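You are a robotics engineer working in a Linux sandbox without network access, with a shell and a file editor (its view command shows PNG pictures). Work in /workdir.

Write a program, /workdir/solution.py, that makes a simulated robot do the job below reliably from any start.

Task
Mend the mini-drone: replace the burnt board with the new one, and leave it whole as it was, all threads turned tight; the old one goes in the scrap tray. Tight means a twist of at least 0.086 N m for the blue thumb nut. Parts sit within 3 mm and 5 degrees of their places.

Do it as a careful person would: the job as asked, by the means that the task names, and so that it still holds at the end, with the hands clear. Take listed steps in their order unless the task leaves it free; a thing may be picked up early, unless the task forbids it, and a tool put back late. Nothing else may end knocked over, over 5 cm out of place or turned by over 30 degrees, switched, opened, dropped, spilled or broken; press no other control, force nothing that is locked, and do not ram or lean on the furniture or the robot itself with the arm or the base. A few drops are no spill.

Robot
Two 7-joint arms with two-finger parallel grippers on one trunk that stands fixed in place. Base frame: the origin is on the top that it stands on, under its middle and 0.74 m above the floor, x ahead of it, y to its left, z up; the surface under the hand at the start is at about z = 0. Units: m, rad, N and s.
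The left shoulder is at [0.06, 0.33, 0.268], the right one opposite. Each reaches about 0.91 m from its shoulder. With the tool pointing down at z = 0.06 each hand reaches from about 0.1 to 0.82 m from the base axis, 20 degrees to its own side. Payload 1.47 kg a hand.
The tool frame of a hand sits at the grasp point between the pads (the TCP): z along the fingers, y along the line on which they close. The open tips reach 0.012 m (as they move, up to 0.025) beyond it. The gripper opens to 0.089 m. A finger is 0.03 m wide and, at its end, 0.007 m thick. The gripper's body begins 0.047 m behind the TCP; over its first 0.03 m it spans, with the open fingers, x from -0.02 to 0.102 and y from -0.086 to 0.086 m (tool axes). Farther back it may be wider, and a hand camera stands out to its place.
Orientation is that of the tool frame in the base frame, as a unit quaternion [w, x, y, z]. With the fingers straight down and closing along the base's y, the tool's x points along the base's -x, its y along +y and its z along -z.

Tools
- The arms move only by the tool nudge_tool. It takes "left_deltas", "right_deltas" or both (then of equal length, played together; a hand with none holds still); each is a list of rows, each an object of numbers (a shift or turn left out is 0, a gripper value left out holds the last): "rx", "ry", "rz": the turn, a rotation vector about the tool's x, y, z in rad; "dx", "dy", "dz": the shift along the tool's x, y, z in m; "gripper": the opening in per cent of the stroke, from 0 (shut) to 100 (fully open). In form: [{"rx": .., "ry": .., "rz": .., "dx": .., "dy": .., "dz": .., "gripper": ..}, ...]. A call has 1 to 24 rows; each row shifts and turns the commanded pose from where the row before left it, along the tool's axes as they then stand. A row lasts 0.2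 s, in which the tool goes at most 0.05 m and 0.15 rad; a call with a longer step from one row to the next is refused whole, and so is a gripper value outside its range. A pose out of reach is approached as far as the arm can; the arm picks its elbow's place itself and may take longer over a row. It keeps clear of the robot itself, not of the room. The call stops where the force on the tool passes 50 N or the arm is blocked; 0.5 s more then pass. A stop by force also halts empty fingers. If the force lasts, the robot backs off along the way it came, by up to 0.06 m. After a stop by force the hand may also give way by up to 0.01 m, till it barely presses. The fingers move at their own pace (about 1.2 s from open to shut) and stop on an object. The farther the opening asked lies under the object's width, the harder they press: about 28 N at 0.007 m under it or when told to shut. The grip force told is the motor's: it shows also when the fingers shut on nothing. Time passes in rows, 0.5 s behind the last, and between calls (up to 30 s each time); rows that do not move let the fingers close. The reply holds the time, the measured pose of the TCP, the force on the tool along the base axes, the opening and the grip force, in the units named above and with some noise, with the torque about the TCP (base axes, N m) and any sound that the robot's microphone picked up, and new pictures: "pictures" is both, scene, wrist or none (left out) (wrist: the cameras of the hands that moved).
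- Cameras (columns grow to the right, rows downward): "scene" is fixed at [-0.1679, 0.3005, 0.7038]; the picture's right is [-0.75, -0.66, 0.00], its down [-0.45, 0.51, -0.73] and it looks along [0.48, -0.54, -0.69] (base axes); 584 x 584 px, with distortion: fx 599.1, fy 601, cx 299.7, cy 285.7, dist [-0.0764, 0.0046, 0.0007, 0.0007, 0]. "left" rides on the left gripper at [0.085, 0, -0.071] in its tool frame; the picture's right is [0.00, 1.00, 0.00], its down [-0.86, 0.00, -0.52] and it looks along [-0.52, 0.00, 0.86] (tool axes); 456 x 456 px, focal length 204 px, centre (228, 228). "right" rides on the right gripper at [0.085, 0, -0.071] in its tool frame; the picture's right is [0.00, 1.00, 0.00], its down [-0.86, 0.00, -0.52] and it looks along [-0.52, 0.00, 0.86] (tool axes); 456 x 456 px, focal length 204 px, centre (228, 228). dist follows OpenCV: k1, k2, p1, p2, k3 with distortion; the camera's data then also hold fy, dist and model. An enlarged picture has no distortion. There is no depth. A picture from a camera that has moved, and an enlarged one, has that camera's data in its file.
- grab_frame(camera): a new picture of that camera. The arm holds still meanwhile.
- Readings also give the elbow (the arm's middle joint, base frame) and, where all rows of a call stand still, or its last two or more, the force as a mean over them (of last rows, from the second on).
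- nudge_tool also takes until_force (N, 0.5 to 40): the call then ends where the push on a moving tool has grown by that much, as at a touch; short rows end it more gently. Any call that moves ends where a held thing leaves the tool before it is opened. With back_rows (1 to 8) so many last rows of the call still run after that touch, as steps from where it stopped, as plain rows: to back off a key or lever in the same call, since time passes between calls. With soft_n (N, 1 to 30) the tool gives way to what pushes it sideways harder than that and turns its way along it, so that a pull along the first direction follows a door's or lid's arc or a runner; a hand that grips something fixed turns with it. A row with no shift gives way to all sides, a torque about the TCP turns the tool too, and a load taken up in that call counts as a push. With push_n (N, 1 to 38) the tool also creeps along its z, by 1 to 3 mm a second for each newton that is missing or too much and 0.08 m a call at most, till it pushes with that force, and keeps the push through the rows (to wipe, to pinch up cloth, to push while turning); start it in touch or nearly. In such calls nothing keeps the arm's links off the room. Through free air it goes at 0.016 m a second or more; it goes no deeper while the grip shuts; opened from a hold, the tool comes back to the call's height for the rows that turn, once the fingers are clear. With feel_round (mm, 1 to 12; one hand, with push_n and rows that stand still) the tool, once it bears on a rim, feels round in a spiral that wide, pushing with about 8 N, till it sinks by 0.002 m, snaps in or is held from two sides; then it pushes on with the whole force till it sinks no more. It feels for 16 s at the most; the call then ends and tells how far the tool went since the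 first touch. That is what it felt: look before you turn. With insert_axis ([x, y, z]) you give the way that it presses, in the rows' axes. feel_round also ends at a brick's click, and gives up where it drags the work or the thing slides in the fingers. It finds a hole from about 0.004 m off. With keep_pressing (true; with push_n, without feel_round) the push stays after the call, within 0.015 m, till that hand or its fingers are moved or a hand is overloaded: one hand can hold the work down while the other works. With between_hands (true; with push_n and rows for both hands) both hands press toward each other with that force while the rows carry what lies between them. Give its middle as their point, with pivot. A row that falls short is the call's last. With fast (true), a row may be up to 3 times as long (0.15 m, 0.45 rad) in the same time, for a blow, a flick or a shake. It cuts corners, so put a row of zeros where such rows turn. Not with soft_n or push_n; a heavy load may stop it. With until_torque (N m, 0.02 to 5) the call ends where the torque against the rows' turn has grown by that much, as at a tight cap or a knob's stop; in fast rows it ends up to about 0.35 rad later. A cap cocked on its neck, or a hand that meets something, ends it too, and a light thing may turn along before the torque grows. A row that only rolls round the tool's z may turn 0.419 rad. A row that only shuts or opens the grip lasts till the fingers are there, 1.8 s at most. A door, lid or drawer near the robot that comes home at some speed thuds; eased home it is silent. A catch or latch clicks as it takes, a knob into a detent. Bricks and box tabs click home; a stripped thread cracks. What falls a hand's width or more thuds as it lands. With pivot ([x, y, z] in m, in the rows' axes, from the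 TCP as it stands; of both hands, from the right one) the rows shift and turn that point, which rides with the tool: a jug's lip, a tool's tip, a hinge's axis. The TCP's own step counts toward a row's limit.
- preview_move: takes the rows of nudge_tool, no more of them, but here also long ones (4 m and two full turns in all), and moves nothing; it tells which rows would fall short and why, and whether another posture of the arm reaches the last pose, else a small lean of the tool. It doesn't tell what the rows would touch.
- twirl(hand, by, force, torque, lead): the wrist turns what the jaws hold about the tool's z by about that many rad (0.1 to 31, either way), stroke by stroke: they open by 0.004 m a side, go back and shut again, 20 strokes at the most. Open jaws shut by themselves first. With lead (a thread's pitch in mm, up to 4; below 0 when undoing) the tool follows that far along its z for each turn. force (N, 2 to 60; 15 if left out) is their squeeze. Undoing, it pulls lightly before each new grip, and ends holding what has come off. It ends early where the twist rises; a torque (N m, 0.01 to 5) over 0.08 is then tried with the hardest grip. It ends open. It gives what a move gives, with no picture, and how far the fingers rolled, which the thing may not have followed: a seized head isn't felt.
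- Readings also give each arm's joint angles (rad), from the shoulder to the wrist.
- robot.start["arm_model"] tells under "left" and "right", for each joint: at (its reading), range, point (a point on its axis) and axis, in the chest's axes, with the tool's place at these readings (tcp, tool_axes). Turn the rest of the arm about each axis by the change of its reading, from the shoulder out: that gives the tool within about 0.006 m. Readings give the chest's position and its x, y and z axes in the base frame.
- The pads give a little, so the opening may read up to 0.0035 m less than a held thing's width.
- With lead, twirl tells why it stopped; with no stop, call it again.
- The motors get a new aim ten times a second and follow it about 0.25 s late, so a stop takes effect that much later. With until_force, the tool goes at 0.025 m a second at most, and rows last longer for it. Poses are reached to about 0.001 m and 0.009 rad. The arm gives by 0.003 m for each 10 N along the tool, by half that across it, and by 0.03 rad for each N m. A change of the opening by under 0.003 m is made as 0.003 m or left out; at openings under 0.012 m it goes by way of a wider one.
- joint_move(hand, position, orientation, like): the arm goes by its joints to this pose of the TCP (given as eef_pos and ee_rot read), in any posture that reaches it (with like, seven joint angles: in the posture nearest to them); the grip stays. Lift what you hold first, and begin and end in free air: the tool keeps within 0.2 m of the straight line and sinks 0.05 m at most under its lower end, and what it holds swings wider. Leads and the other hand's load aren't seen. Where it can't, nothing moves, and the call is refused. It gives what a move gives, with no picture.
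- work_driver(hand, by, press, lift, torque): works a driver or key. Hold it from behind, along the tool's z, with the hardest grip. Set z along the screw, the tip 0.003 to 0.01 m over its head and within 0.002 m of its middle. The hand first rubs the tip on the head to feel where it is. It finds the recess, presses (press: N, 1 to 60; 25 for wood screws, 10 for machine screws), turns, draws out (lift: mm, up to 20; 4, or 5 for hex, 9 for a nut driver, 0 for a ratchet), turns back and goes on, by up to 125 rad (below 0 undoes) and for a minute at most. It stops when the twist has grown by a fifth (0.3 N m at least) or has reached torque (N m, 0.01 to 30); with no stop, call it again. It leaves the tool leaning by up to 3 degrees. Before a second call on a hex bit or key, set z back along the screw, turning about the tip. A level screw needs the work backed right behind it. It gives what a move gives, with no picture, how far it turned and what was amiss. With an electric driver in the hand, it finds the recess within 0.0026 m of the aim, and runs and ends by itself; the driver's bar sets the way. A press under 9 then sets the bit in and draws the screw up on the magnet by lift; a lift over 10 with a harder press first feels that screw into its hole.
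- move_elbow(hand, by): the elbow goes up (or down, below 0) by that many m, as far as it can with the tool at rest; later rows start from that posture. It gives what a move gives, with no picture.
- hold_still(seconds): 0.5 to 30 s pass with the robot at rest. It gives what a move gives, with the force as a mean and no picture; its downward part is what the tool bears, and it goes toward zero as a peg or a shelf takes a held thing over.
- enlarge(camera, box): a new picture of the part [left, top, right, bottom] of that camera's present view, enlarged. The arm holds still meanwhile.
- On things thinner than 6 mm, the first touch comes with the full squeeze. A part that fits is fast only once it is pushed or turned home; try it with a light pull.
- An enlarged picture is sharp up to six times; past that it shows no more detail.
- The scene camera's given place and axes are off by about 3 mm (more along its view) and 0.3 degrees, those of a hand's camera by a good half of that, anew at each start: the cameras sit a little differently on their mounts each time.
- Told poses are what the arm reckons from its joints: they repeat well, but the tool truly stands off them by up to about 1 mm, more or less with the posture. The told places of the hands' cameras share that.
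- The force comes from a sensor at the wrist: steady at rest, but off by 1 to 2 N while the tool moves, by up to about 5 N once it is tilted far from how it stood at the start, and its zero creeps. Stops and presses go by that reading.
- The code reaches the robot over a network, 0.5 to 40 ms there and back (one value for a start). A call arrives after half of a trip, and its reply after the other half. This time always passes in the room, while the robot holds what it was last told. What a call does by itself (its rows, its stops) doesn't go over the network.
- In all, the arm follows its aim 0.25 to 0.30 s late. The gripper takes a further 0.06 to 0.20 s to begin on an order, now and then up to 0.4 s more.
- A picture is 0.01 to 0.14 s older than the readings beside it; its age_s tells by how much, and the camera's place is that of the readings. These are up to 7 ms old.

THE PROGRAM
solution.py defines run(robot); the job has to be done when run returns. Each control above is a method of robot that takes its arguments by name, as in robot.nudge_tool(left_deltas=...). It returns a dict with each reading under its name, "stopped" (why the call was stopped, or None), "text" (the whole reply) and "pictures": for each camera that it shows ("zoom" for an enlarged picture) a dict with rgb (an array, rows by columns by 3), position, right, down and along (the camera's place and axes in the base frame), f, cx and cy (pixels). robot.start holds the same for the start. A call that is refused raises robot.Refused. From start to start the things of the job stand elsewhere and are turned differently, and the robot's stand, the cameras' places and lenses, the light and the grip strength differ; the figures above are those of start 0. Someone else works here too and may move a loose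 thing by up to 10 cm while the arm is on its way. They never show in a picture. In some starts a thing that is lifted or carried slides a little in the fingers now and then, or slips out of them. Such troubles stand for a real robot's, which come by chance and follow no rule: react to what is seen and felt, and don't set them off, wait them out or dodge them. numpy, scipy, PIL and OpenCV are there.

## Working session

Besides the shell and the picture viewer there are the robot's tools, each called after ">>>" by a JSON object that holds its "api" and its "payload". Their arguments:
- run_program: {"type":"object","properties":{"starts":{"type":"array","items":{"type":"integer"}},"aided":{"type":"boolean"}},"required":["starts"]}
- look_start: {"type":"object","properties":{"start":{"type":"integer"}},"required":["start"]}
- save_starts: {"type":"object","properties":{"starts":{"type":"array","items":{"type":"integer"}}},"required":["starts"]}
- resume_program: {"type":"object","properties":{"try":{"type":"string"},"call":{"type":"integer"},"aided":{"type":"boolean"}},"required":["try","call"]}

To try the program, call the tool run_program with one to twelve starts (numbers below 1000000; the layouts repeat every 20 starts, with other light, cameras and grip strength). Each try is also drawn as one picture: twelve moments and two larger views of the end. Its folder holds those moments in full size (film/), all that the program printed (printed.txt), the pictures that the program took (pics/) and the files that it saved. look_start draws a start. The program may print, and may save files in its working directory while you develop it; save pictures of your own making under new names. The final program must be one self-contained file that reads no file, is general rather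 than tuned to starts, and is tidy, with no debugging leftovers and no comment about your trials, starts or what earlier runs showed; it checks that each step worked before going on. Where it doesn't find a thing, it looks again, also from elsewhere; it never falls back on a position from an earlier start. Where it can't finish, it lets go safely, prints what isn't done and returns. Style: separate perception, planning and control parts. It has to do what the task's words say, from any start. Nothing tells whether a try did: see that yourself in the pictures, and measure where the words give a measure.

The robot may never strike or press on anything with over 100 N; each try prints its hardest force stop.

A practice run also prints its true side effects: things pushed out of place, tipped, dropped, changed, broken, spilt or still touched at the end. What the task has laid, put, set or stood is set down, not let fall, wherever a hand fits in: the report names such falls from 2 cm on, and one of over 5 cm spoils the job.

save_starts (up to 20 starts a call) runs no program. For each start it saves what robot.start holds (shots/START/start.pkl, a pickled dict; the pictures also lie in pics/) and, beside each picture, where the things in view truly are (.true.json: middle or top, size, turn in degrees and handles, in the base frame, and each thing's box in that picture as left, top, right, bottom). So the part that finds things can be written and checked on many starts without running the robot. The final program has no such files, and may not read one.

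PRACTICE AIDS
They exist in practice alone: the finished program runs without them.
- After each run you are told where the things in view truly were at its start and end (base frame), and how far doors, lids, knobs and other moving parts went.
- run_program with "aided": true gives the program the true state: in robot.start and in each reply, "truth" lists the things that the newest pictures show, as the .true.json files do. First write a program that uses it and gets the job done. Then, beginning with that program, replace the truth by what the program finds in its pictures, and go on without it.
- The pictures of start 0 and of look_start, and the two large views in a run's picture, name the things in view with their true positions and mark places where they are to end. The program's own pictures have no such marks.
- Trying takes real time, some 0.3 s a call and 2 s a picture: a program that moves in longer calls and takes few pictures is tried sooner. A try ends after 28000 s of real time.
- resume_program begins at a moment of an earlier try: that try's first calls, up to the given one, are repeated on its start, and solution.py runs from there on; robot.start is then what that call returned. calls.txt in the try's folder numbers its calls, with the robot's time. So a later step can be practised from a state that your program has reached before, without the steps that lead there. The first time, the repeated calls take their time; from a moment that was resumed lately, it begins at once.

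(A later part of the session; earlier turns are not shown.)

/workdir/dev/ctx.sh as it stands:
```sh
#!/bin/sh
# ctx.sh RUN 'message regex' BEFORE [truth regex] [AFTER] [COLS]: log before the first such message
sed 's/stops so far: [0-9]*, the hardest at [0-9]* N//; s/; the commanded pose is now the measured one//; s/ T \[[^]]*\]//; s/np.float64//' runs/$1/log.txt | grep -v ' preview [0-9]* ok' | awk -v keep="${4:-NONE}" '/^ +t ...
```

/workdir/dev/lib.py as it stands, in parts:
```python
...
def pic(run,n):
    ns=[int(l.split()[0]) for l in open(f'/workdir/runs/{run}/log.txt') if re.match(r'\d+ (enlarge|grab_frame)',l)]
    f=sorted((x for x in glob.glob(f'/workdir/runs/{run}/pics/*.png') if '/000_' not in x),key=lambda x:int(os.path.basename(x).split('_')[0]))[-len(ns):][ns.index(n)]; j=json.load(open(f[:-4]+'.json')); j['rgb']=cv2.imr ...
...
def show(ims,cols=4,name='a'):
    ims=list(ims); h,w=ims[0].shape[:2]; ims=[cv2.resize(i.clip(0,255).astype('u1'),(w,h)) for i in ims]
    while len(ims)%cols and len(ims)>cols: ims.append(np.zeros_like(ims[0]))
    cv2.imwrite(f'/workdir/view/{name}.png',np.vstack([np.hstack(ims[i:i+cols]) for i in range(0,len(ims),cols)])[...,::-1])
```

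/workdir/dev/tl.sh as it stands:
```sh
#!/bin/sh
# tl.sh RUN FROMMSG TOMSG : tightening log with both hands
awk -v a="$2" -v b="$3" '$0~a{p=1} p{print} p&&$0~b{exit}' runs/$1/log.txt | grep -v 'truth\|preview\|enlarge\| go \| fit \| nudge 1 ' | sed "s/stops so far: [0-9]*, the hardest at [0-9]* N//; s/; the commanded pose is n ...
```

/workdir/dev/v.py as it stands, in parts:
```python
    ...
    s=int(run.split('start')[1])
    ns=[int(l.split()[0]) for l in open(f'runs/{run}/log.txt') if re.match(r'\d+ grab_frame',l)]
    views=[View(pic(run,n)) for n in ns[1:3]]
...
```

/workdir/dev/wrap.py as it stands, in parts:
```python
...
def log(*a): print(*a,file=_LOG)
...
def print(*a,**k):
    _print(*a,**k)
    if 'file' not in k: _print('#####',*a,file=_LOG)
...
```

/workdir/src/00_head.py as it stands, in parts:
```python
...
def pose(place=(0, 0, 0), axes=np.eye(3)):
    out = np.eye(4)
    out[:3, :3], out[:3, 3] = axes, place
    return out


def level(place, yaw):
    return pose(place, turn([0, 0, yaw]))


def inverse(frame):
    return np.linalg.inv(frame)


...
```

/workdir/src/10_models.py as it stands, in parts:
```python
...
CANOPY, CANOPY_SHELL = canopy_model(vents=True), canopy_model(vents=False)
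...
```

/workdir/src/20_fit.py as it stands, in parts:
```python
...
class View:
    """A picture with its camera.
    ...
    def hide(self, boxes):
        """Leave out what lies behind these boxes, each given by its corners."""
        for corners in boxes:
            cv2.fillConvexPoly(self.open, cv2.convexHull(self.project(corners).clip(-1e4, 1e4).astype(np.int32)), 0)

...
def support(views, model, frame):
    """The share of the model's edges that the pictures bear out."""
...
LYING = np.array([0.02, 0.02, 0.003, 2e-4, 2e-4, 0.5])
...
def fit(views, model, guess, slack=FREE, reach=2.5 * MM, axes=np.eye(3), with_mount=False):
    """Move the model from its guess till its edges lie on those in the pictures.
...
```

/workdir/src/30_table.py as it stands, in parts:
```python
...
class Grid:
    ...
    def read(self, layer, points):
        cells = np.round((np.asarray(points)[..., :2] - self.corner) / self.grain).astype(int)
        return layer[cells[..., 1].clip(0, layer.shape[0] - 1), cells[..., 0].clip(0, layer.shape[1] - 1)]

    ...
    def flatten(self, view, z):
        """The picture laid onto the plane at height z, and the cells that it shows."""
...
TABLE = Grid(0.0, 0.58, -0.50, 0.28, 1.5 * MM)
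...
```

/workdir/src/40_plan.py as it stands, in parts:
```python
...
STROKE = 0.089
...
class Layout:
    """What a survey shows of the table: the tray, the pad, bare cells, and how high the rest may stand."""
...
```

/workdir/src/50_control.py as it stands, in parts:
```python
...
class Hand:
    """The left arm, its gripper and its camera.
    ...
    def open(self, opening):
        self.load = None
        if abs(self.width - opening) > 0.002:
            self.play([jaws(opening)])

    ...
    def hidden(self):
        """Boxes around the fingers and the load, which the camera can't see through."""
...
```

```bash
cd /workdir && cat > dev/hold.py <<'EOF'
import sys,re,glob,numpy as np
for f in sorted(glob.glob(f'/workdir/runs/{sys.argv[1]}_start*/log.txt')):
    seg=[];out=[];n=0;stops=0
    for l in open(f):
        if 'keep_pressing' in l: seg=[]; n=1; stops=0
        m=re.search(r't=[\d.]+ (\[[^]]*\]) q7.*(\[[^]]*\]) (\[[^]]*\])\s*$',l)
        if n and m:
            L,R,F=map(lambda s:np.array(eval(s)),m.groups())
            if L[2]<0.09: seg.append((L,R,F))
            stops+='torque grew' in l
        if l.startswith('#####') and seg:
            L,R,F=map(np.array,zip(*seg)); out.append(f"L{((L[-1]-L[0])[:2]*1e3).round()} R{((R[-1]-R[0])*1e3).round()} F{F[:,:2].mean(0).round()} n{len(seg)} s{stops}"); seg=[]; stops=0
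    print(f.split('/')[-2],' | '.join(out))
EOF
python dev/hold.py 019; dev/ctx.sh 019_start5 "inspect the drone: the arm" 12 'ducted' 14 250
```

```text
019_start0 L[2. 0.] R[ 0. -0. -0.] F[-2. -0.] n38 s2 | L[10.  2.] R[ -0.   0. -12.] F[-3. -0.] n42 s4
019_start1 L[0. 0.] R[ 1. -0. -0.] F[-2.  1.] n38 s2 | L[12.  6.] R[-1. -0. -9.] F[-2. -2.] n46 s5
019_start10 L[-1.  0.] R[ 0. -0. -1.] F[-1. -2.] n38 s2 | L[1. 4.] R[ 2. -0. -3.] F[-0. -3.] n38 s2
019_start14 
019_start16 L[-0.  1.] R[ 3. -0. -2.] F[-1.  0.] n38 s2 | L[1. 4.] R[ 0. -1. -2.] F[ 1. -0.] n42 s4
019_start17 L[-1. -0.] R[ 0. -0.  0.] F[-2.  1.] n38 s2 | L[3. 2.] R[ 1. -1. -0.] F[0. 0.] n46 s5
019_start18 L[ 0. -0.] R[-0. -0. -0.] F[-1.  0.] n38 s2 | L[13. -0.] R[ -1.   1. -10.] F[-2. -0.] n50 s5
019_start2 L[8. 5.] R[ 0.  0. -6.] F[-2. -3.] n50 s4 | L[11. 18.] R[ -2.   0. -18.] F[-0. -3.] n54 s4
019_start3 L[1. 0.] R[ 1. -0. -0.] F[-1.  0.] n38 s2 | L[9. 0.] R[ -0.   1. -10.] F[-2.  2.] n46 s4
019_start4 
019_start5 L[-0.  0.] R[ 1. -0.  0.] F[-2.  0.] n38 s2 | L[6. 7.] R[ -0.  -0. -10.] F[-1. -3.] n46 s4
019_start7 
549 preview 5 fall short: row 2, 3, 4, 5 (row 2: the arm would meet the robot's body; short by 0.044 m and 0.454 rad; another posture of the arm reaches the last po
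550 preview 10 fall short: row 2, 3, 4, 5, 6 (row 2: the arm would meet the robot's body; short by 0.027 m and 0.681 rad; another posture of the arm reaches the last
551 preview 6 fall short: row 2, 3, 4, 5, 6 (row 2: the arm would meet the robot's body; short by 0.025 m and 0.506 rad; another posture of the arm reaches the last
552 preview 8 fall short: row 2, 3, 4, 5, 6 (row 2: the arm would meet the robot's body; short by 0.028 m and 0.663 rad; another posture of the arm reaches the last
553 preview 7 fall short: row 2, 3, 4, 5, 6, 7 (row 2: the arm would meet the robot's body; short by 0.023 m and 0.593 rad; another posture of the arm reaches the l
554 preview 4 fall short: row 2, 3, 4 (row 2: the arm would meet the robot's body; short by 0.074 m and 0.332 rad; another posture of the arm reaches the last pose)
555 preview 10 fall short: row 2, 3, 4, 5, 6 (row 2: the arm would meet the robot's body; short by 0.022 m and 0.698 rad; another posture of the arm reaches the last
556 preview 9 fall short: row 2, 3, 4, 5, 6 (row 2: the arm would meet the robot's body; short by 0.025 m and 0.681 rad; another posture of the arm reaches the last
557 preview 8 fall short: row 2, 3, 4, 5, 6 (row 2: the arm would meet the robot's body; short by 0.028 m and 0.646 rad; another posture of the arm reaches the last
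558 preview 7 fall short: row 2, 3, 4, 5, 6, 7 (row 2: the arm would meet the robot's body; short by 0.034 m and 0.611 rad; another posture of the arm reaches the l
559 nudge 1 [100]  t=947.7 [0.2082, 0.0085, 0.183] q7 2.698 w 0.0888 F [-0.1, -0.03, -0.91] 
560 nudge 24   t=949.4 [0.2325, -0.0076, 0.2223] q7 3.061 w 0.0888 F [-0.3, 0.2, -0.7] left hand out of reach, approached as far as the arm can: row 6 (row 6: the arm would meet the robot's body; short by 0.009 m and 0.122 rad)
##### inspect the drone: the arm didn't get through: out of reach
561 nudge 1 [100]  t=950.2 [0.2325, -0.0074, 0.2224] q7 3.061 w 0.0888 F [-0.12, 0.0, -0.74] 
562 nudge 2   t=951.1 [0.2325, -0.0074, 0.2224] q7 3.061 w 0.0888 F [-0.09, -0.01, -0.7] 
563 preview 3 fall short: row 1, 2, 3 (row 1: the arm would meet the robot's body; short by 0.187 m and 0.0 rad; another posture of the arm reaches the last pose)
564 preview 4 fall short: row 1, 2, 3, 4 (row 1: the arm would meet the robot's body; short by 0.074 m and 0.384 rad; another posture of the arm reaches the last po
565 preview 5 fall short: row 1, 2, 3, 4, 5 (row 1: the arm would meet the robot's body; short by 0.04 m and 0.506 rad; another posture of the arm reaches the last 
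566 preview 6 fall short: row 1, 2, 3, 4, 5, 6 (row 1: the arm would meet the robot's body; short by 0.032 m and 0.576 rad; another posture of the arm reaches the l
567 preview 10 fall short: row 1, 2, 3, 4, 5 (row 1: the arm would meet the robot's body; short by 0.03 m and 0.681 rad; another posture of the arm reaches the last 
568 preview 9 fall short: row 1, 2, 3, 4, 5 (row 1: the arm would meet the robot's body; short by 0.032 m and 0.646 rad; another posture of the arm reaches the last
569 preview 7 fall short: row 1, 2, 3, 4, 5 (row 1: the arm would meet the robot's body; short by 0.034 m and 0.628 rad; another posture of the arm reaches the last
570 preview 3 fall short: row 1, 2, 3 (row 1: the arm would meet the robot's body; short by 0.167 m and 0.0 rad; another posture of the arm reaches the last pose)
571 preview 6 fall short: row 1, 2, 3, 4, 5, 6 (row 1: the arm would meet the robot's body; short by 0.042 m and 0.576 rad; another posture of the arm reaches the l
572 preview 9 fall short: row 1, 2, 3, 4, 5 (row 1: the arm would meet the robot's body; short by 0.024 m and 0.681 rad; another posture of the arm reaches the last
573 preview 8 fall short: row 1, 2, 3, 4, 5 (row 1: the arm would meet the robot's body; short by 0.028 m and 0.646 rad; another posture of the arm reaches the last
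574 preview 7 fall short: row 1, 2, 3, 4, 5 (row 1: the arm would meet the robot's body; short by 0.034 m and 0.628 rad; another posture of the arm reaches the last
```

```bash
cd /workdir && dev/tl.sh 019_start0 'done: tighten the first' 'done: tighten the second' | grep -v stroke; head -c 600 runs/019_start5/calls.txt; dev/ctx.sh 019_start5 "done: tighten the second" 6 'ducted' 8 330
```

```text
##### done: tighten the first nut
393 8   [.2353, -.1036, .1392] q7 2.719 F [-.08, -.47, .02] T [.08, -.04, .0]  [.2835, -.1833, .0606] [-1.6, -.6, 9.8]
395 6   [.2352, -.1038, .0981] q7 2.806 F [-.04, -.51, -.06] T [.07, -.01, .0]  [.2835, -.1833, .0606] [-1.6, -.5, 9.7]
396 10  {'until_force': 3.0} [.2352, -.1041, .084] q7 2.834 F [-.1, -.4, .0] T [.06, -.02, -.01]  [.2835, -.1833, .0606] [-1.7, -.5, 9.8]
    roll_room [-.016000000000000014, 5.52]
401 14  {ut: .09} [.2372, -.1026, .0827] q7 .822 F [.0, .5, -.4] T [-.07, .1, -.03] STOP9 [.2841, -.1834, .0585] [-.2, -.7, .6]
403 6 [29]  [.2381, -.1033, .0849] q7 2.63 F [.0, -.4, .0] T [.06, .0, -.01]  [.2843, -.1825, .0574] [-.9, 1.4, 8.9]
405 14  {ut: .09} [.2389, -.1019, .0846] q7 .752 F [-1.6, .3, .1] T [.15, .03, .01] STOP8 [.2855, -.1837, .0572] [1.5, -1.3, 8.6]
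407 7 [29]  [.2389, -.1019, .0839] q7 2.639 F [-.1, -.4, .0] T [.07, -.01, -.02]  [.2838, -.1839, .0571] [-1.9, -1.5, 1.4]
409 14  {ut: .09} [.2418, -.1033, .0841] q7 -1.843 F [3.8, -2.8, .4] T [-.05, -.09, .01]  [.2817, -.1829, .0529] [-4.1, .5, 9.9]
411 13 [29]  [.2391, -.1021, .084] q7 2.354 F [-.3, -.5, .1] T [.09, -.05, .0]  [.2825, -.1829, .0526] [-3.3, -1.1, 9.6]
413 14  {ut: .09} [.2417, -.1037, .0839] q7 -2.133 F [3.7, -2.3, 2.5] T [-.02, -.11, .01]  [.2818, -.1828, .0527] [-4.7, -.6, 9.4]
415 14 [29]  [.2386, -.1021, .083] q7 2.34 F [-.2, -.5, .1] T [.08, -.02, .0]  [.2825, -.1828, .0526] [-3.4, -.6, 11.3]
417 14  {ut: .09} [.2416, -.1037, .0831] q7 -2.149 F [3.2, -3.0, 2.2] T [-.02, -.07, .0]  [.2818, -.1828, .0526] [-4.0, .8, 9.0]
419 14 [29]  [.239, -.1024, .0826] q7 2.344 F [-.1, -.5, .0] T [.07, -.02, .0]  [.2829, -.1832, .0524] [-3.4, -.1, 11.4]
421 14  {ut: .09} [.242, -.1038, .0825] q7 -2.142 F [4.3, -1.6, 2.3] T [.0, -.08, .01]  [.282, -.1827, .0525] [-3.6, 1.5, 9.4]
423 14 [29]  [.2391, -.1021, .0823] q7 2.346 F [-.2, -.6, .0] T [.09, -.04, .0]  [.2828, -.1832, .052] [-3.9, -.5, 11.8]
425 14  {ut: .09} [.2418, -.1037, .0825] q7 -2.15 F [3.5, -3.4, 1.7] T [-.01, -.13, -.02]  [.2817, -.1829, .0521] [-4.7, -.5, 9.7]
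427 14 [29]  [.239, -.1025, .0812] q7 2.353 F [-.1, -.3, -.1] T [.05, -.02, -.01]  [.2833, -.183, .0518] [-2.6, -.6, 1.7]
429 24  {ut: .09} [.242, -.1035, .0815] q7 -2.149 F [5.1, -6.4, .0] T [-.07, -.05, .01]  [.2814, -.1818, .0521] [-5.2, 2.8, 1.7]
431 14 [29]  [.2386, -.1018, .0813] q7 2.353 F [.0, -.2, -.2] T [.02, .01, .0]  [.2832, -.1829, .0518] [-2.7, .1, 9.9]
433 24  {ut: .09} [.2426, -.1024, .0816] q7 -.911 F [.4, .3, .6] T [.05, -.07, -.08] STOP19 [.2821, -.1833, .0514] [-4.3, -1.1, 9.4]
435 11 [29]  [.2426, -.1029, .0809] q7 2.442 F [.1, -.2, -.2] T [.03, .0, -.01]  [.2838, -.1838, .0505] [-1.3, -3.5, 9.3]
438 24  {ut: .11} [.2457, -.1019, .0814] q7 1.969 F [.5, -.5, -.1] T [.08, .01, -.13] STOP3 [.2831, -.183, .0489] [-1.8, -1.7, 1.1]
    meets True
439 4 [29]  [.2455, -.1021, .0815] q7 2.789 F [.0, -.4, -.4] T [.06, .0, .0]  [.2831, -.183, .0488] [-1.6, -1.7, 1.3]
440 4   [.2455, -.1025, .137] q7 2.691 F [-.1, -.4, -.3] T [.06, -.02, -.01]  [.2831, -.183, .0488] [-1.5, -1.7, 1.1]
##### done: tighten the second nut
1 1.1 s hold_still
2 1.1 s grab_frame
3 4.6 s joint_move
4 8.4 s nudge_tool
5 8.4 s grab_frame
6 12.2 s nudge_tool
7 12.2 s grab_frame
8 15.0 s preview_move
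9 18.1 s nudge_tool
10 18.2 s enlarge
11 20.1 s nudge_tool
12 20.1 s enlarge
13 22.4 s nudge_tool
14 22.4 s enlarge
15 26.4 s nudge_tool
16 26.4 s enlarge
17 30.4 s nudge_tool
18 30.4 s enlarge
19 31.6 s nudge_tool
20 32.5 s nudge_tool
21 35.9 s nudge_tool
22 35.9 s grab_frame
23 39.7 s nudge_tool
24 39.7 s grab_frame
25 42.3 s preview_move
26 45.5 s nudge_tool
27 45.5 s enlarge
28 47.5 s nudge_tool
29 47.5 s enlarge
30 49.7 s nudge_tool
3539 twirl 0  {'hand': 'left', 'by': 1.5, 'force': 60, 'torque': 0.15, 'lead': 0.7} t=933.4 [0.2451, -0.1569, 0.0802] q7 2.393 w 0.0247 F [-0.03, -0.05, -0.66] fingers rolled: 0.052 | strokes: 3 | stopped: the twist at the wrist rose to the torque asked for [0.273, -0.2496, 0.0483] [0.2, 0.0, 10.4]
540 nudge 1 [0]  t=934.7 [0.2452, -0.1569, 0.0802] q7 2.393 w 0.0156 F [0.01, -0.05, -0.59]  [0.273, -0.2496, 0.0483] [0.1, 0.1, 10.4]
541 nudge 24  {'until_torque': 0.11} t=935.6 [0.2452, -0.1568, 0.0802] q7 2.379 w 0.0156 F [0.0, 0.6, -0.4] stopped in row 2 (left hand): the torque grew by the amount asked [0.273, -0.2496, 0.0482] [-0.4, -1.4, 8.4]
    meets True
542 nudge 3 [29]  t=937.2 [0.2451, -0.1567, 0.0802] q7 2.749 w 0.0257 F [0.0, 0.0, -0.8]  [0.2731, -0.2494, 0.0481] [-1.0, -1.0, 11.6]
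543 nudge 4   t=938.5 [0.2451, -0.1568, 0.1352] q7 2.805 w 0.0257 F [-0.1, 0.1, -0.7]  [0.2731, -0.2495, 0.0481] [-0.9, -2.0, 8.8]
##### done: tighten the second nut
544 nudge 11   t=941.4 [0.2082, 0.0085, 0.1832] q7 2.698 w 0.0257 F [-0.25, 0.17, -0.77]  [0.2733, -0.2496, 0.047] [-0.4, -2.0, 10.3]
    go [-0.8, -0.4, 0.2, -0.2, -0.1, 0.1]
545 nudge 0   t=943.1 [0.2082, 0.0085, 0.1831] q7 2.698 w 0.0257 F [-0.1, -0.1, -1.0] right joints allow a turn about the tool's z of: [2.967, -5.061] [0.2721, -0.2494, 0.1649] [-0.8, -0.4, 0.6]
546 joint 0  {'hand': 'right', 'position': [0.298, -0.33, 0.87]} t=945.6 [0.2082, 0.0085, 0.1831] q7 2.698 w 0.0257 F [-0.2, -0.1, -1.0] 
547 preview 4 fall short: row 2, 3, 4 (row 2: the arm would meet the robot's body; short by 0.081 m and 0.314 rad; another posture of the arm reaches the last pose)
548 preview 11 fall short: row 2, 3, 4, 5, 6 (row 2: the arm would meet the robot's body; short by 0.028 m and 0.716 rad; another posture of the arm reaches the last
549 preview 5 fall short: row 2, 3, 4, 5 (row 2: the arm would meet the robot's body; short by 0.044 m and 0.454 rad; another posture of the arm reaches the last po
550 preview 10 fall short: row 2, 3, 4, 5, 6 (row 2: the arm would meet the robot's body; short by 0.027 m and 0.681 rad; another posture of the arm reaches the last
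```

View /workdir/runs/019_start5/film.png

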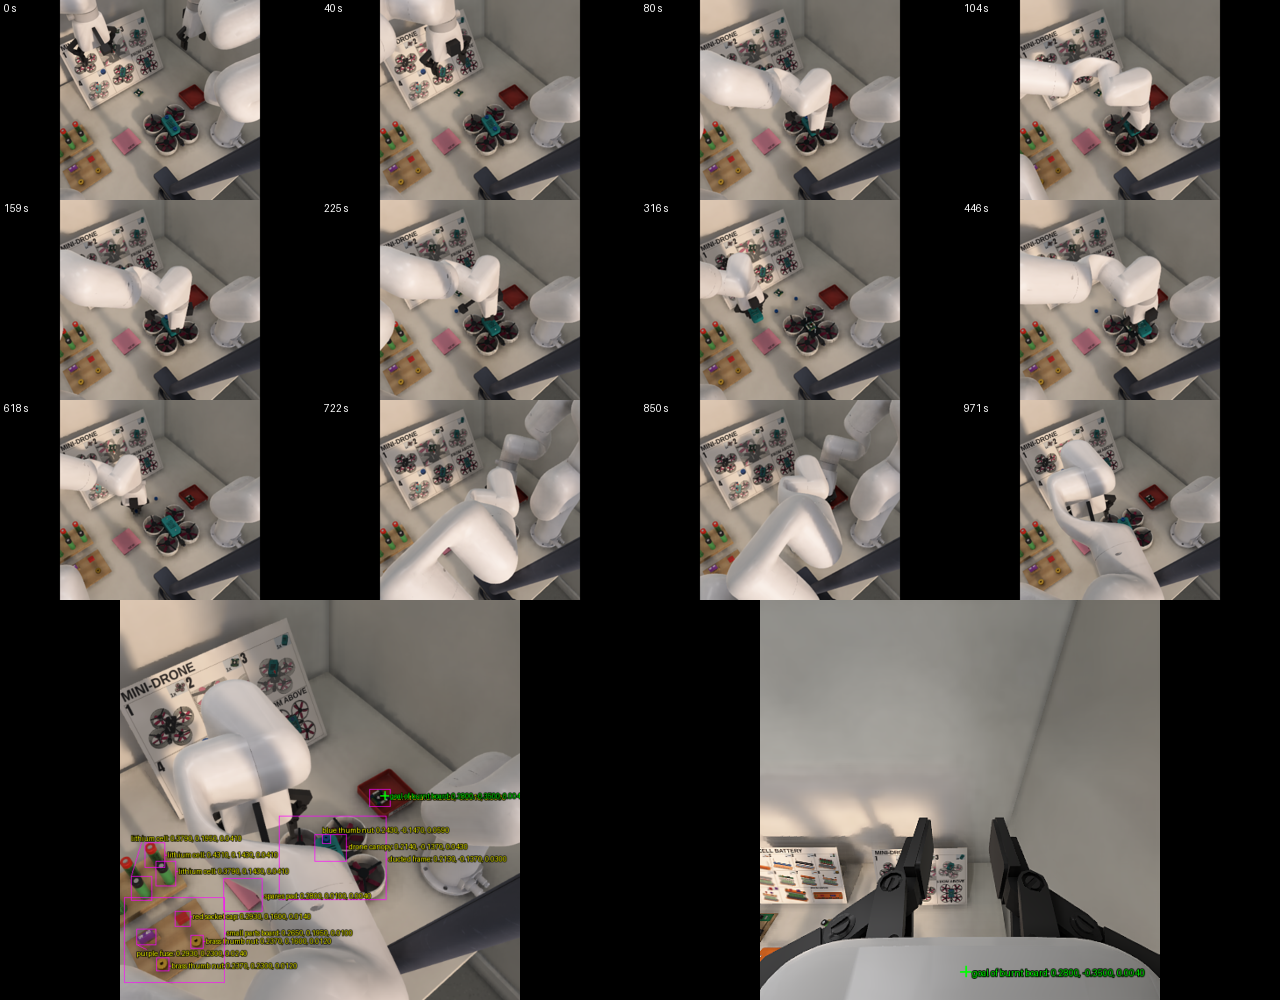

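```bash
cd /workdir && for f in runs/019_start*/log.txt; do grep -B1 -A2 '^[0-9]* twirl' $f | grep -v '^--' | sed 's/.* q7 \([-0-9.]*\) .*T \(\[[^]]*\]\)/\1 \2/; s/stops so far.*N//; s/; the commanded.*one//; s/\[[^]]*\] \[[^]]*\] *$//; s/the twist at the wrist rose to the torque asked for/ROSE/; s/(left hand): the torque grew by the amount asked//; s/\[[^,]*, [^,]*, \([^]]*\)\]/Tz\1/' | tr '\n' '|' | sed 's/stopped in row/ST/g; s/fingers rolled//g' | fold -w 400; echo; done; for s in 3 5 17; do dev/ctx.sh 019_start$s "don't agree" 22 NONE 0 150 | grep fit | tail -12; echo; done
```

```text
2.485 Tz0.0  |2.306 Tz-0.01 : 0.017 | strokes: 2 | stopped: ROSE |2.306 Tz0.0  |2.288 Tz-0.1 ST 2  |2.442 Tz-0.01  |1.988 Tz0.0 : 0.297 | strokes: 2 | stopped: ROSE |1.988 Tz-0.01  |1.969 Tz-0.13 ST 3  |
2.635 Tz0.0  |2.21 Tz-0.01 : 0.175 | strokes: 2 | stopped: ROSE |2.21 Tz-0.01  |2.203 Tz-0.11 ST 2  |2.756 Tz0.0  |2.588 Tz-0.01 : 0.471 | strokes: 2 | stopped: ROSE |2.588 Tz0.01  |2.58 Tz-0.08 ST 2  |
2.683 Tz0.01  |2.564 Tz0.0 : 0.471 | strokes: 2 | stopped: ROSE |2.564 Tz0.01  |2.557 Tz-0.07 ST 2  |2.663 Tz0.01  |2.232 Tz0.02 : 0.297 | strokes: 2 | stopped: ROSE |2.232 Tz0.02  |2.222 Tz-0.09 ST 2  |

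2.496 Tz0.0  |2.32 Tz-0.01 : 0.035 | strokes: 2 | stopped: ROSE |2.32 Tz-0.01  |2.311 Tz-0.1 ST 2  |2.501 Tz-0.01  |2.218 Tz0.0 : 0.017 | strokes: 2 | stopped: ROSE |2.218 Tz-0.01  |2.211 Tz-0.11 ST 2  |
2.543 Tz0.01  |2.347 Tz0.01 : 0.017 | strokes: 2 | stopped: ROSE |2.347 Tz0.01  |2.335 Tz-0.07 ST 3  |2.56 Tz0.02  |2.477 Tz0.02 : 0.524 | strokes: 2 | stopped: ROSE |2.477 Tz0.02  |2.464 Tz-0.09 ST 2  |
2.524 Tz0.0  |2.229 Tz-0.01 : 0.035 | strokes: 2 | stopped: ROSE |2.229 Tz-0.02  |2.22 Tz-0.1 ST 2  |2.618 Tz-0.01  |1.15 Tz-0.01 : 1.501 | strokes: 2 |1.15 Tz-0.01  |0.508 Tz0.01  |2.635 Tz-0.01  |1.183 Tz-0.01 : 1.501 | strokes: 2 |1.183 Tz0.0  |0.534 Tz-0.01  |2.754 Tz0.0  |2.571 Tz-0.01 : 0.541 | strokes: 2 | stopped: ROSE |2.571 Tz-0.01  |2.567 Tz0.02 ST 2  |
2.676 Tz0.0  |1.154 Tz0.0 : 1.501 | strokes: 2 |1.154 Tz0.01  |0.517 Tz0.02  |2.745 Tz0.0  |2.555 Tz-0.01 : 0.803 | strokes: 2 | stopped: ROSE |2.555 Tz0.0  |2.539 Tz-0.11 ST 3  |2.765 Tz-0.01  |1.299 Tz0.0 : 1.501 | strokes: 2 |1.299 Tz0.01  |0.649 Tz0.04  |2.562 Tz0.0  |2.264 Tz0.0 : 0.175 | strokes: 2 | stopped: ROSE |2.264 Tz0.0  |2.255 Tz-0.08 ST 2  |
2.637 Tz0.01  |2.272 Tz0.01 : 0.192 | strokes: 2 | stopped: ROSE |2.272 Tz0.03  |2.264 Tz-0.11 ST 2  |2.698 Tz0.02  |1.264 Tz0.01 : 1.501 | strokes: 2 |1.264 Tz0.0  |0.607 Tz0.03  |2.805 Tz0.01  |2.393 Tz0.02 : 0.192 | strokes: 2 | stopped: ROSE |2.393 Tz0.01  |2.377 Tz-0.07 ST 2  |

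2.473 Tz-0.01  |2.45 Tz0.0 : 0.052 | strokes: 3 | stopped: ROSE |2.45 Tz-0.01  |2.442 Tz-0.03 ST 2  |2.766 Tz0.0  |2.393 Tz-0.01 : 0.052 | strokes: 3 | stopped: ROSE |2.393 Tz-0.01  |2.379 Tz-0.1 ST 2  |

    fit canopy 1 from [235.8 -115.7 33.0] y179.1 t0.0 to [235.8 -115.7 33.0] y179.2 t0.0 0.98 
    fit canopy 1 from [235.8 -115.7 33.0] y179.2 t0.0 to [235.7 -115.7 32.8] y179.1 t0.0 0.98 
    fit canopy 1 from [232.4 -118.3 33.0] y180.0 t0.0 to [235.4 -116.4 33.0] y179.1 t0.0 0.94 
    fit canopy 1 from [235.4 -116.4 33.0] y179.1 t0.0 to [235.4 -116.4 33.0] y179.2 t0.0 0.98 
    fit canopy 1 from [235.4 -116.4 33.0] y179.2 t0.0 to [235.4 -116.5 32.9] y179.2 t0.0 0.98 
    fit canopy 1 from [236.1 -112.9 33.0] y178.5 t0.0 to [237.7 -114.5 33.0] y179.2 t0.0 0.93 
    fit canopy 1 from [237.7 -114.5 33.0] y179.2 t0.0 to [237.6 -114.5 33.0] y179.2 t0.0 0.98 
    fit canopy 1 from [237.6 -114.5 33.0] y179.2 t0.0 to [237.6 -114.4 32.7] y179.2 t0.0 0.98 
    fit canopy 1 from [242.3 -114.7 33.0] y179.4 t0.0 to [239.8 -116.6 33.0] y179.1 t0.0 0.94 
    fit canopy 1 from [239.8 -116.6 33.0] y179.1 t0.0 to [239.8 -116.6 33.0] y179.1 t0.0 0.98 
    fit canopy 1 from [239.8 -116.6 33.0] y179.1 t0.0 to [239.9 -116.6 32.8] y179.1 t0.0 0.97 
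    fit canopy 5 from [237.7 -116.5 33.0] y179.1 t0.0 to [237.6 -116.5 33.0] y179.2 t0.0 0.89 [ 0.7672 -2.6297 -0.8977 -5.5094  0.2306  0.0827]

    fit canopy 1 from [208.3 -163.5 33.0] y172.5 t0.0 to [210.6 -164.2 33.0] y172.1 t0.0 0.38 
    fit canopy 1 from [210.6 -164.2 33.0] y172.1 t0.0 to [211.2 -164.3 33.0] y172.2 t0.0 0.47 
    fit canopy 1 from [211.2 -164.3 33.0] y172.2 t0.0 to [210.1 -164.4 30.9] y172.1 t0.0 0.68 
    fit canopy 1 from [214.1 -163.3 39.0] y172.2 t0.0 to [210.2 -164.4 31.0] y172.2 t0.0 0.67 
    fit canopy 1 from [208.3 -165.3 27.0] y172.2 t0.0 to [210.1 -164.4 30.8] y172.1 t0.0 0.7 
    fit canopy 1 from [209.7 -158.6 33.0] y171.5 t0.0 to [211.0 -159.9 33.0] y172.2 t0.0 0.44 
    fit canopy 1 from [211.0 -159.9 33.0] y172.2 t0.0 to [211.5 -160.0 33.0] y172.2 t0.0 0.51 
    fit canopy 1 from [211.5 -160.0 33.0] y172.2 t0.0 to [211.1 -159.2 30.7] y172.2 t0.0 0.91 
    fit canopy 1 from [215.6 -159.0 33.0] y172.8 t0.0 to [213.9 -159.7 33.0] y174.3 t0.0 0.21 
    fit canopy 1 from [213.9 -159.7 33.0] y174.3 t0.0 to [212.9 -160.0 33.0] y172.1 t0.0 0.51 
    fit canopy 1 from [212.9 -160.0 33.0] y172.1 t0.0 to [214.3 -159.9 30.5] y172.2 t0.0 0.88 
    fit canopy 5 from [212.5 -161.6 33.0] y172.2 t0.0 to [212.2 -161.1 33.0] y172.6 t0.0 0.84 [-1.2617 -0.5579 -3.0707  0.9488  3.9746 -6.4899]

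    fit canopy 1 from [189.7 -128.5 33.0] y-175.7 t0.0 to [189.3 -128.5 33.0] y-175.2 t0.0 0.83 
    fit canopy 1 from [189.3 -128.5 33.0] y-175.2 t0.0 to [189.8 -128.6 34.1] y-175.3 t0.0 0.97 
    fit canopy 1 from [186.6 -130.1 33.0] y-175.3 t0.0 to [189.9 -128.5 33.0] y-175.5 t0.0 0.55 
    fit canopy 1 from [189.9 -128.5 33.0] y-175.5 t0.0 to [189.6 -128.7 33.0] y-175.0 t0.0 0.77 
    fit canopy 1 from [189.6 -128.7 33.0] y-175.0 t0.0 to [190.2 -128.5 34.0] y-175.3 t0.0 0.96 
    fit canopy 1 from [187.5 -125.2 33.0] y-175.6 t0.0 to [189.0 -127.0 33.0] y-175.3 t0.0 0.73 
    fit canopy 1 from [189.0 -127.0 33.0] y-175.3 t0.0 to [188.6 -127.0 33.0] y-175.3 t0.0 0.84 
    fit canopy 1 from [188.6 -127.0 33.0] y-175.3 t0.0 to [188.8 -127.4 33.8] y-175.3 t0.0 0.96 
    fit canopy 1 from [192.6 -124.8 33.0] y-175.2 t0.0 to [190.0 -126.0 33.0] y-175.4 t0.0 0.81 
    fit canopy 1 from [190.0 -126.0 33.0] y-175.4 t0.0 to [190.2 -126.0 33.0] y-175.5 t0.0 0.88 
    fit canopy 1 from [190.2 -126.0 33.0] y-175.5 t0.0 to [189.9 -126.2 33.6] y-175.4 t0.0 0.9 
    fit canopy 5 from [190.1 -127.3 33.0] y-175.4 t0.0 to [189.9 -127.4 33.0] y-175.6 t0.0 0.79 [-0.8207 -0.5697  0.7818  0.2467 -2.0294  3.6466]
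```

```bash
cd /workdir && cat > dev/t1.py <<'EOF'
exec(open('/workdir/dev/lib.py').read())
ims=[]
for s in (3,5,17,0,1):
    run=f'019_start{s}'
    L=open(f'/workdir/runs/{run}/log.txt').read().split('\n')
    ns=[int(l.split()[0]) for l in L if re.match(r'\d+ enlarge',l)]
    cal=[l for l in L if 'fit canopy 5' in l]
    for k,c in enumerate(cal):
        print(s,c[17:])
        m=re.search(r'to \[(.*?)\] y([-\d.]+) t\S+ \S+ \[(.*)\]',c); F=level(np.array(m.group(1).split(),float)*1e-3,np.radians(float(m.group(2)))); mount=np.array(m.group(3).split(),float)*1e-3
        vs=[View(pic(run,n),mount) for n in ns[5*k:5*k+5]]
        print('   ',[round(float(support([v],CANOPY,F)),2) for v in vs],[((fit([v],CANOPY,F,LYING,reach=1.5e-3)[0]-F)[:3,3]*1e3).round(1).tolist() for v in vs])
EOF
python dev/t1.py
```

```text
3 from [237.7 -116.5 33.0] y179.1 t0.0 to [237.6 -116.5 33.0] y179.2 t0.0 0.89 [ 0.7672 -2.6297 -0.8977 -5.5094  0.2306  0.0827]
    [0.6, 0.97, 0.97, 0.95, 0.96] [[0.1, -0.0, -0.9], [-0.1, -0.1, -0.3], [-0.2, -0.0, -0.2], [-0.1, 0.1, -0.3], [0.2, 0.0, -0.3]]
3 from [237.6 -116.6 33.0] y179.1 t0.0 to [237.5 -116.5 33.0] y179.3 t0.0 0.9 [ 0.7345 -1.3731 -0.7769  0.4472  0.9749 -3.312 ]
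    [0.81, 0.89, 0.88, 0.91, 0.92] [[0.1, -0.1, -0.5], [-0.3, 0.0, -0.3], [-0.2, -0.3, -0.3], [-0.0, 0.1, -0.4], [0.3, 0.2, -0.6]]
5 from [212.5 -161.6 33.0] y172.2 t0.0 to [212.2 -161.1 33.0] y172.6 t0.0 0.84 [-1.2617 -0.5579 -3.0707  0.9488  3.9746 -6.4899]
    [0.53, 0.95, 0.96, 0.85, 0.87] [[0.3, -0.2, -0.1], [0.1, 0.1, 0.3], [0.2, -0.0, 0.2], [0.1, 0.0, -0.1], [0.2, 0.0, -0.3]]
5 from [212.7 -161.6 33.0] y172.2 t0.0 to [212.5 -161.3 33.0] y172.2 t0.0 0.83 [-1.0569 -0.8275 -3.2273 -0.933   1.6701 -0.3755]
    [0.66, 0.85, 0.97, 0.87, 0.82] [[0.2, -0.1, -0.3], [0.1, 0.2, 0.4], [0.0, -0.0, 0.1], [-0.1, 0.0, -0.3], [0.2, 0.1, -0.5]]
17 from [190.1 -127.3 33.0] y-175.4 t0.0 to [189.9 -127.4 33.0] y-175.6 t0.0 0.79 [-0.8207 -0.5697  0.7818  0.2467 -2.0294  3.6466]
    [0.28, 0.97, 0.96, 0.91, 0.82] [[0.5, 0.1, -0.2], [0.1, -0.0, 0.1], [0.1, -0.0, 0.0], [0.0, 0.2, -0.2], [0.2, 0.1, -0.4]]
17 from [190.0 -127.4 33.0] y-175.4 t0.0 to [190.0 -127.4 33.0] y-175.4 t0.0 0.94 [-1.1618 -1.3704  0.7925 -4.2705  0.3787  1.3639]
    [0.83, 0.97, 0.96, 0.95, 0.9] [[-0.1, -0.0, -0.4], [0.1, -0.0, 0.2], [-0.0, -0.0, 0.1], [-0.1, -0.1, -0.0], [0.0, 0.0, -0.0]]
0 from [204.6 -112.2 33.0] y-168.5 t0.0 to [204.5 -112.2 33.0] y-168.6 t0.0 0.87 [-0.3637  1.4921  0.09   -0.1558 -2.5643 -1.1704]
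    [0.78, 0.78, 0.97, 0.85, 0.95] [[0.1, -0.0, -0.1], [0.1, -0.2, 0.3], [-0.0, 0.0, -0.1], [0.1, 0.1, -0.1], [0.1, 0.0, -0.2]]
1 from [185.8 -178.3 33.0] y177.6 t0.0 to [185.7 -178.4 33.0] y177.4 t0.0 0.91 [ 1.6741  1.0655  1.6034 -1.2478  0.6454  4.6674]
    [0.97, 0.94, 0.88, 0.84, 0.85] [[-0.0, -0.0, -0.6], [-0.2, 0.3, -0.5], [-0.3, -0.1, -0.3], [-0.1, 0.3, -0.2], [0.4, 0.2, -0.7]]
```

```bash
cd /workdir && cat > dev/t1.py <<'EOF'
exec(open('/workdir/dev/lib.py').read())
show([pic('019_start2',292)['rgb'],pic('019_start7',241)['rgb']],2)
EOF
python dev/t1.py; dev/ctx.sh 019_start5 "canopy doesn't sit" 44 'ducted|canopy' 0 150 | grep -v 'go \|enlarge' | cut -c1-140
```

```text
    fit canopy 1 from [210.6 -160.8 68.2] y174.9 t0.2 to [211.3 -160.9 68.7] y175.0 t0.4 0.84 
    check_grip (0.29, array([ 0.7631, -0.0021, 28.2249]), (-0.6))
269 nudge 6   t=451.4 [0.2114, -0.1609, 0.093] q7 1.511 w 0.0449 F [-0.16, -0.31, -0.56] 
270 nudge 24  {'until_force': 3.0} t=456.3 [0.2107, -0.1609, 0.0628] q7 1.55 w 0.0449 F [0.2, -0.3, 0.0] stopped in row 22 (left hand): the 
    lower 1.57
271 nudge 4  {'until_force': 6} t=457.6 [0.211, -0.1614, 0.0628] q7 1.55 w 0.0449 F [0.1, -0.3, 0.3] stopped in row 4 (left hand): the force
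272 nudge 7   t=459.5 [0.211, -0.1606, 0.0971] q7 1.499 w 0.0449 F [-0.34, -0.32, -0.41] 
      truth ducted frame [0.209, -0.161, 0.03] -95.0 0 [0.0, 0.061]
      truth drone canopy [0.21, -0.161, 0.078] -95.0 0 [0.067, 0.088]
    fit canopy 1 from [210.6 -160.3 67.6] y175.0 t0.3 to [210.6 -160.3 67.7] y175.1 t0.3 0.86 
    check_grip (0.04, array([ 0.7631, -0.0021, 28.2249]), (-0.6))
274 nudge 5   t=461.1 [0.2115, -0.1607, 0.0919] q7 1.499 w 0.0449 F [-0.14, -0.56, -0.65] 
275 nudge 24  {'until_force': 3.0} t=465.9 [0.2115, -0.1608, 0.0629] q7 1.538 w 0.0449 F [-0.1, 0.0, 0.1] stopped in row 21 (left hand): the
    lower 1.68
276 nudge 4  {'until_force': 6} t=467.2 [0.2114, -0.1608, 0.0627] q7 1.543 w 0.0449 F [-0.4, 0.0, 0.0] stopped in row 4 (left hand): the for
277 nudge 8   t=469.4 [0.2109, -0.1605, 0.097] q7 1.489 w 0.0449 F [-0.17, -0.1, -0.57] 
      truth drone canopy [0.21, -0.161, 0.078] -95.0 1 [0.067, 0.088]
    fit canopy 1 from [210.3 -160.3 67.5] y175.0 t0.2 to [210.2 -160.3 67.5] y175.0 t0.3 0.86 
    check_grip (0.07, array([ 0.7631, -0.0021, 28.2249]), (-0.6))
279 nudge 5   t=470.9 [0.2094, -0.1597, 0.0924] q7 1.496 w 0.0449 F [-0.15, -0.29, -0.81] 
280 nudge 24  {'until_force': 3.0} t=472.5 [0.2101, -0.1597, 0.0881] q7 1.499 w 0.0449 F [0.4, -0.4, -0.5] stopped in row 5 (left hand): the
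    lower 26.86
281 nudge 21  {'until_force': 6} t=477.2 [0.2096, -0.1607, 0.0624] q7 1.541 w 0.0449 F [-0.2, -0.4, -0.1] stopped in row 21 (left hand): the
282 nudge 1 [65]  t=478.3 [0.2091, -0.1599, 0.0626] q7 1.534 w 0.0581 F [-0.08, -0.54, -0.14] 
283 nudge 4   t=479.7 [0.2099, -0.1609, 0.1025] q7 1.477 w 0.0581 F [0.2, -0.2, -0.4] 
285 nudge 9   t=482.1 [0.1504, -0.1551, 0.1527] q7 1.499 w 0.0581 F [0.09, -0.34, -0.48] 
      truth ducted frame [0.208, -0.161, 0.03] -95.0 0 [0.0, 0.061]
      truth drone canopy [0.209, -0.161, 0.043] -95.0 0 [0.033, 0.053]
287 nudge 7   t=484.0 [0.2111, -0.1604, 0.1531] q7 1.424 w 0.0581 F [0.16, -0.11, -0.44] 
    fit canopy 1 from [207.9 -160.1 34.2] y175.0 t0.0 to [209.1 -160.1 34.2] y174.8 t0.0 0.58 
    fit canopy 1 from [209.1 -160.1 34.2] y174.8 t0.0 to [209.2 -160.1 34.2] y175.1 t0.0 0.67 
    fit canopy 2 from [209.2 -160.1 34.2] y175.1 t0.0 to [209.3 -160.1 33.2] y174.8 t0.5 0.82 
    seat_error [2.4271 0.1836 0.2003]
##### put on the canopy: the canopy doesn't sit in its place
```

View /workdir/view/a.png

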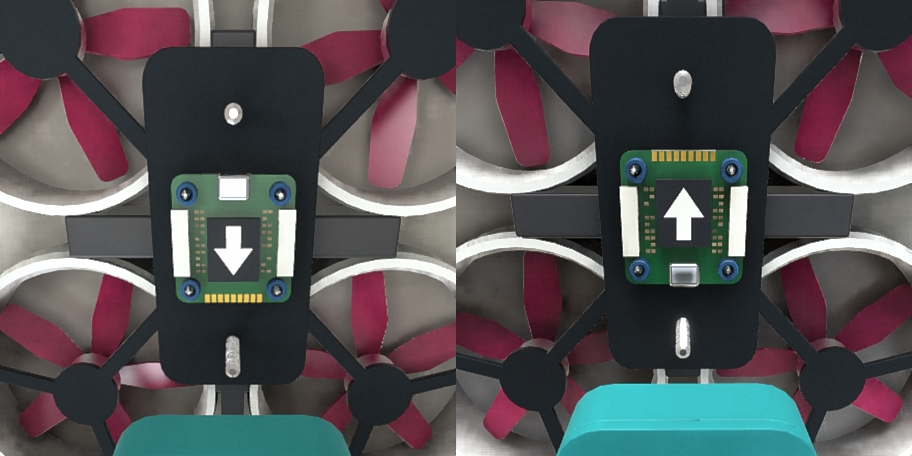

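```bash
cd /workdir && grep -h 'fit plate' -B1 runs/019_start*/log.txt | grep -A1 'fit board 1' | grep 'fit plate' | cut -c1-100; grep -n 'fit plate 1 from \[353.4' -B14 runs/019_start2/log.txt | grep -v truth | head -8 | cut -c1-150; for p in 'new board' 'canopy' 'first nut' 'second nut'; do echo "$p:"; for f in runs/019_start*/log.txt; do awk -v p="done: put on the $p" '/ lower /{l=l" "$2} /seat_error/{e=$0} /#####/{ if (index($0,p)) {sub(/.*seat_error/,"",e); printf "%s %s;", l, e}; l=""}' $f; done; echo; done
```

```text
    fit plate 1 from [204.0 -111.1 33.0] y-167.2 t0.0 to [204.2 -111.2 33.0] y-167.1 t0.0 1.0 
    fit plate 1 from [187.6 -176.7 33.0] y-179.4 t0.0 to [187.3 -176.9 33.0] y-179.4 t0.0 0.85 
    fit plate 1 from [245.8 -125.1 33.0] y-166.6 t0.0 to [245.5 -125.1 33.0] y-166.3 t0.0 0.93 
    fit plate 1 from [240.3 -118.8 33.0] y-171.4 t0.0 to [240.5 -118.6 33.0] y-171.3 t0.0 0.91 
    fit plate 1 from [189.0 -129.4 33.0] y-168.6 t0.0 to [189.3 -129.1 33.0] y-168.6 t0.0 0.94 
    fit plate 1 from [283.6 -117.2 33.0] y176.7 t0.0 to [283.3 -117.5 33.0] y176.6 t0.0 0.97 
    fit plate 1 from [353.4 -101.7 33.0] y-170.0 t0.0 to [353.9 -103.5 33.0] y-173.7 t0.0 0.83 
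    fit plate 1 from [353.3 -101.7 33.0] y-170.0 t0.0 to [353.4 -101.5 33.0] y-170.1 t0.0 0.97 
    fit plate 1 from [237.2 -114.2 33.0] y-177.4 t0.0 to [237.3 -114.1 33.0] y-177.3 t0.0 0.87 
    fit plate 1 from [211.3 -160.4 33.0] y174.8 t0.0 to [211.7 -160.4 33.0] y175.0 t0.0 1.0 
    fit plate 1 from [209.1 -160.0 33.0] y174.6 t0.0 to [209.2 -161.9 33.0] y171.3 t0.0 0.91 
    fit plate 1 from [209.3 -160.1 33.0] y174.5 t0.0 to [209.6 -160.1 33.0] y174.8 t0.0 1.0 
    fit plate 1 from [269.7 -112.7 33.0] y171.7 t0.0 to [269.3 -113.0 33.0] y171.5 t0.0 0.87 
846-    check_grip (0.04, array([-0.2375, -0.    , 29.4016]), np.float64(0.1))
847-290 preview 4 ok
848-291 nudge 15   t=457.4 [0.2948, -0.1119, 0.1468] q7 1.522 w 0.0448 F [0.63, 0.17, -0.29] T [-0.04, 0.07, 0.0] 
849-    go [0.5, 0.3, -0.9, 0.1, 0.1, -0.2]
850-292 enlarge {'camera': 'left', 'box': [148, 62, 306, 220]}
857-    fit board 1 from [353.2 -102.0 33.2] y-170.0 t0.0 to [353.5 -101.7 33.2] y-170.0 t0.0 0.97 
858-    fit board 1 from [353.5 -101.7 33.2] y-170.0 t0.0 to [353.5 -101.7 33.5] y-170.0 t0.0 0.97 
859-    fit board 1 from [353.5 -101.7 33.0] y-170.0 t0.0 to [353.4 -101.7 33.0] y-170.0 t0.0 0.97 
new board:
 -0.0  [0.0787 0.5034 0.3726]; 1.05  [0.3961 0.997  0.048 ]; 0.0  [ 0.1586 -0.2239  0.267 ]; 0.2  [0.1394 0.5944 0.5907]; 0.0  [0.3142 0.5322 0.1111]; -0.1  [0.3438 0.8541 0.0198]; 0.1  [0.5039 1.1686 0.0012]; 0.1 0.2  [0.2451 1.1303 0.2245]; -0.0  [0.2257 0.0564 0.0466]; 3.08 0.1  [ 0.1958 -0.623   0.0082]; -0.0  [0.4983 0.0542 0.2022]; 0.0  [0.615  0.4009 0.1902];
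canopy:
 -0.0  [0.6121 0.1649 0.2722]; 0.2  [ 0.6946 -0.4606  0.2631]; -0.3  [0.6108 0.063  0.0024];  [0.1394 0.5944 0.5907]; -0.0  [ 1.3326 -0.1729  0.2766]; 0.1  [0.9671 0.2043 0.1705]; 0.1  [1.4338 1.3904 0.1017]; 0.1  [0.1115 0.0739 0.1789]; -0.0  [0.8338 0.4156 0.0479];  [ 0.1958 -0.623   0.0082]; -0.44 0.66  [0.2947 0.5924 0.4511];  [0.615  0.4009 0.1902];
first nut:
 0.1  [0.345  4.3055 0.    ]; 0.1  [0.2601 3.9911 0.    ]; 0.1  [0.1324 4.8454 0.    ]; -0.6  [0.4236 4.1641 0.    ]; 0.3  [0.3448 4.1151 0.    ]; -0.1 0.2  [0.8195 5.2047 0.    ]; 0.1  [0.3048 4.01   0.    ]; -0.0  [0.2099 3.9348 0.    ]; 0.1  [0.2616 2.9154 0.    ];
second nut:
 0.1  [0.3054 4.3358 0.    ]; 2.7  [0.4982 3.8344 0.    ]; 1.0  [0.2963 3.6986 0.    ]; 1.75  [0.4263 3.4583 0.    ]; 2.07  [0.2018 4.1027 0.    ]; 0.1  [0.7996 3.1894 0.    ]; 0.9  [0.3124 3.9409 0.    ]; 0.2  [0.7741 3.5381 0.    ]; 4.0  [0.2024 3.9816 0.    ];
```

```bash
cd /workdir && cat > dev/maps.py <<'EOF'
exec(open('/workdir/dev/lib.py').read())
def layout_of(run,k=0):
    L=open(f'/workdir/runs/{run}/log.txt').read().split('\n')
    i=[i for i,l in enumerate(L) if l.startswith('    survey')][k]
    ns=[int(l.split()[0]) for l in L[:i] if re.match(r'\d+ grab_frame',l)][-2:]
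    m=re.search(r"\[(.*?)\] y([-\d.]+)",L[i]); D=level(np.array(m.group(1).split(),float)*1e-3,np.radians(float(m.group(2))))
    vs=[View(pic(run,n)) for n in ns]
    for v in vs:
        h=Hand.__new__(Hand); h.width=STROKE; h.load=None
        h.pose=v.told@inverse(pose([0.085,0,-0.071],Rotation.from_matrix(np.array([[0,1,0],[-.857,0,-.515],[-.515,0,.857]]).T).as_matrix())); v.hide(h.hidden())
    return vs,D,Layout(vs,D)
def draw(vs,lay):
    rgb,shown=TABLE.flatten(vs[0],0); r2,s2=TABLE.flatten(vs[1],0)
    im=np.where(shown[...,None],rgb,r2*s2[...,None])*0.8
    im[lay.bare]=im[lay.bare]*0.6+[0,90,0]
    im[lay.heights>0.05]=im[lay.heights>0.05]*0.6+[70,0,70]
    return np.ascontiguousarray(im.clip(0,255).astype('u1'))
if __name__=='__main__':
    ims=[]
    for s in (0,1,2,4,5,7,14,18):
        vs,D,lay=layout_of(f'019_start{s}'); im=draw(vs,lay)[::-1].copy(); cv2.putText(im,str(s),(5,25),0,1,(255,255,0),2); ims.append(im)
    show(ims,4)
EOF
python dev/maps.py
```

```text
(no output)
```

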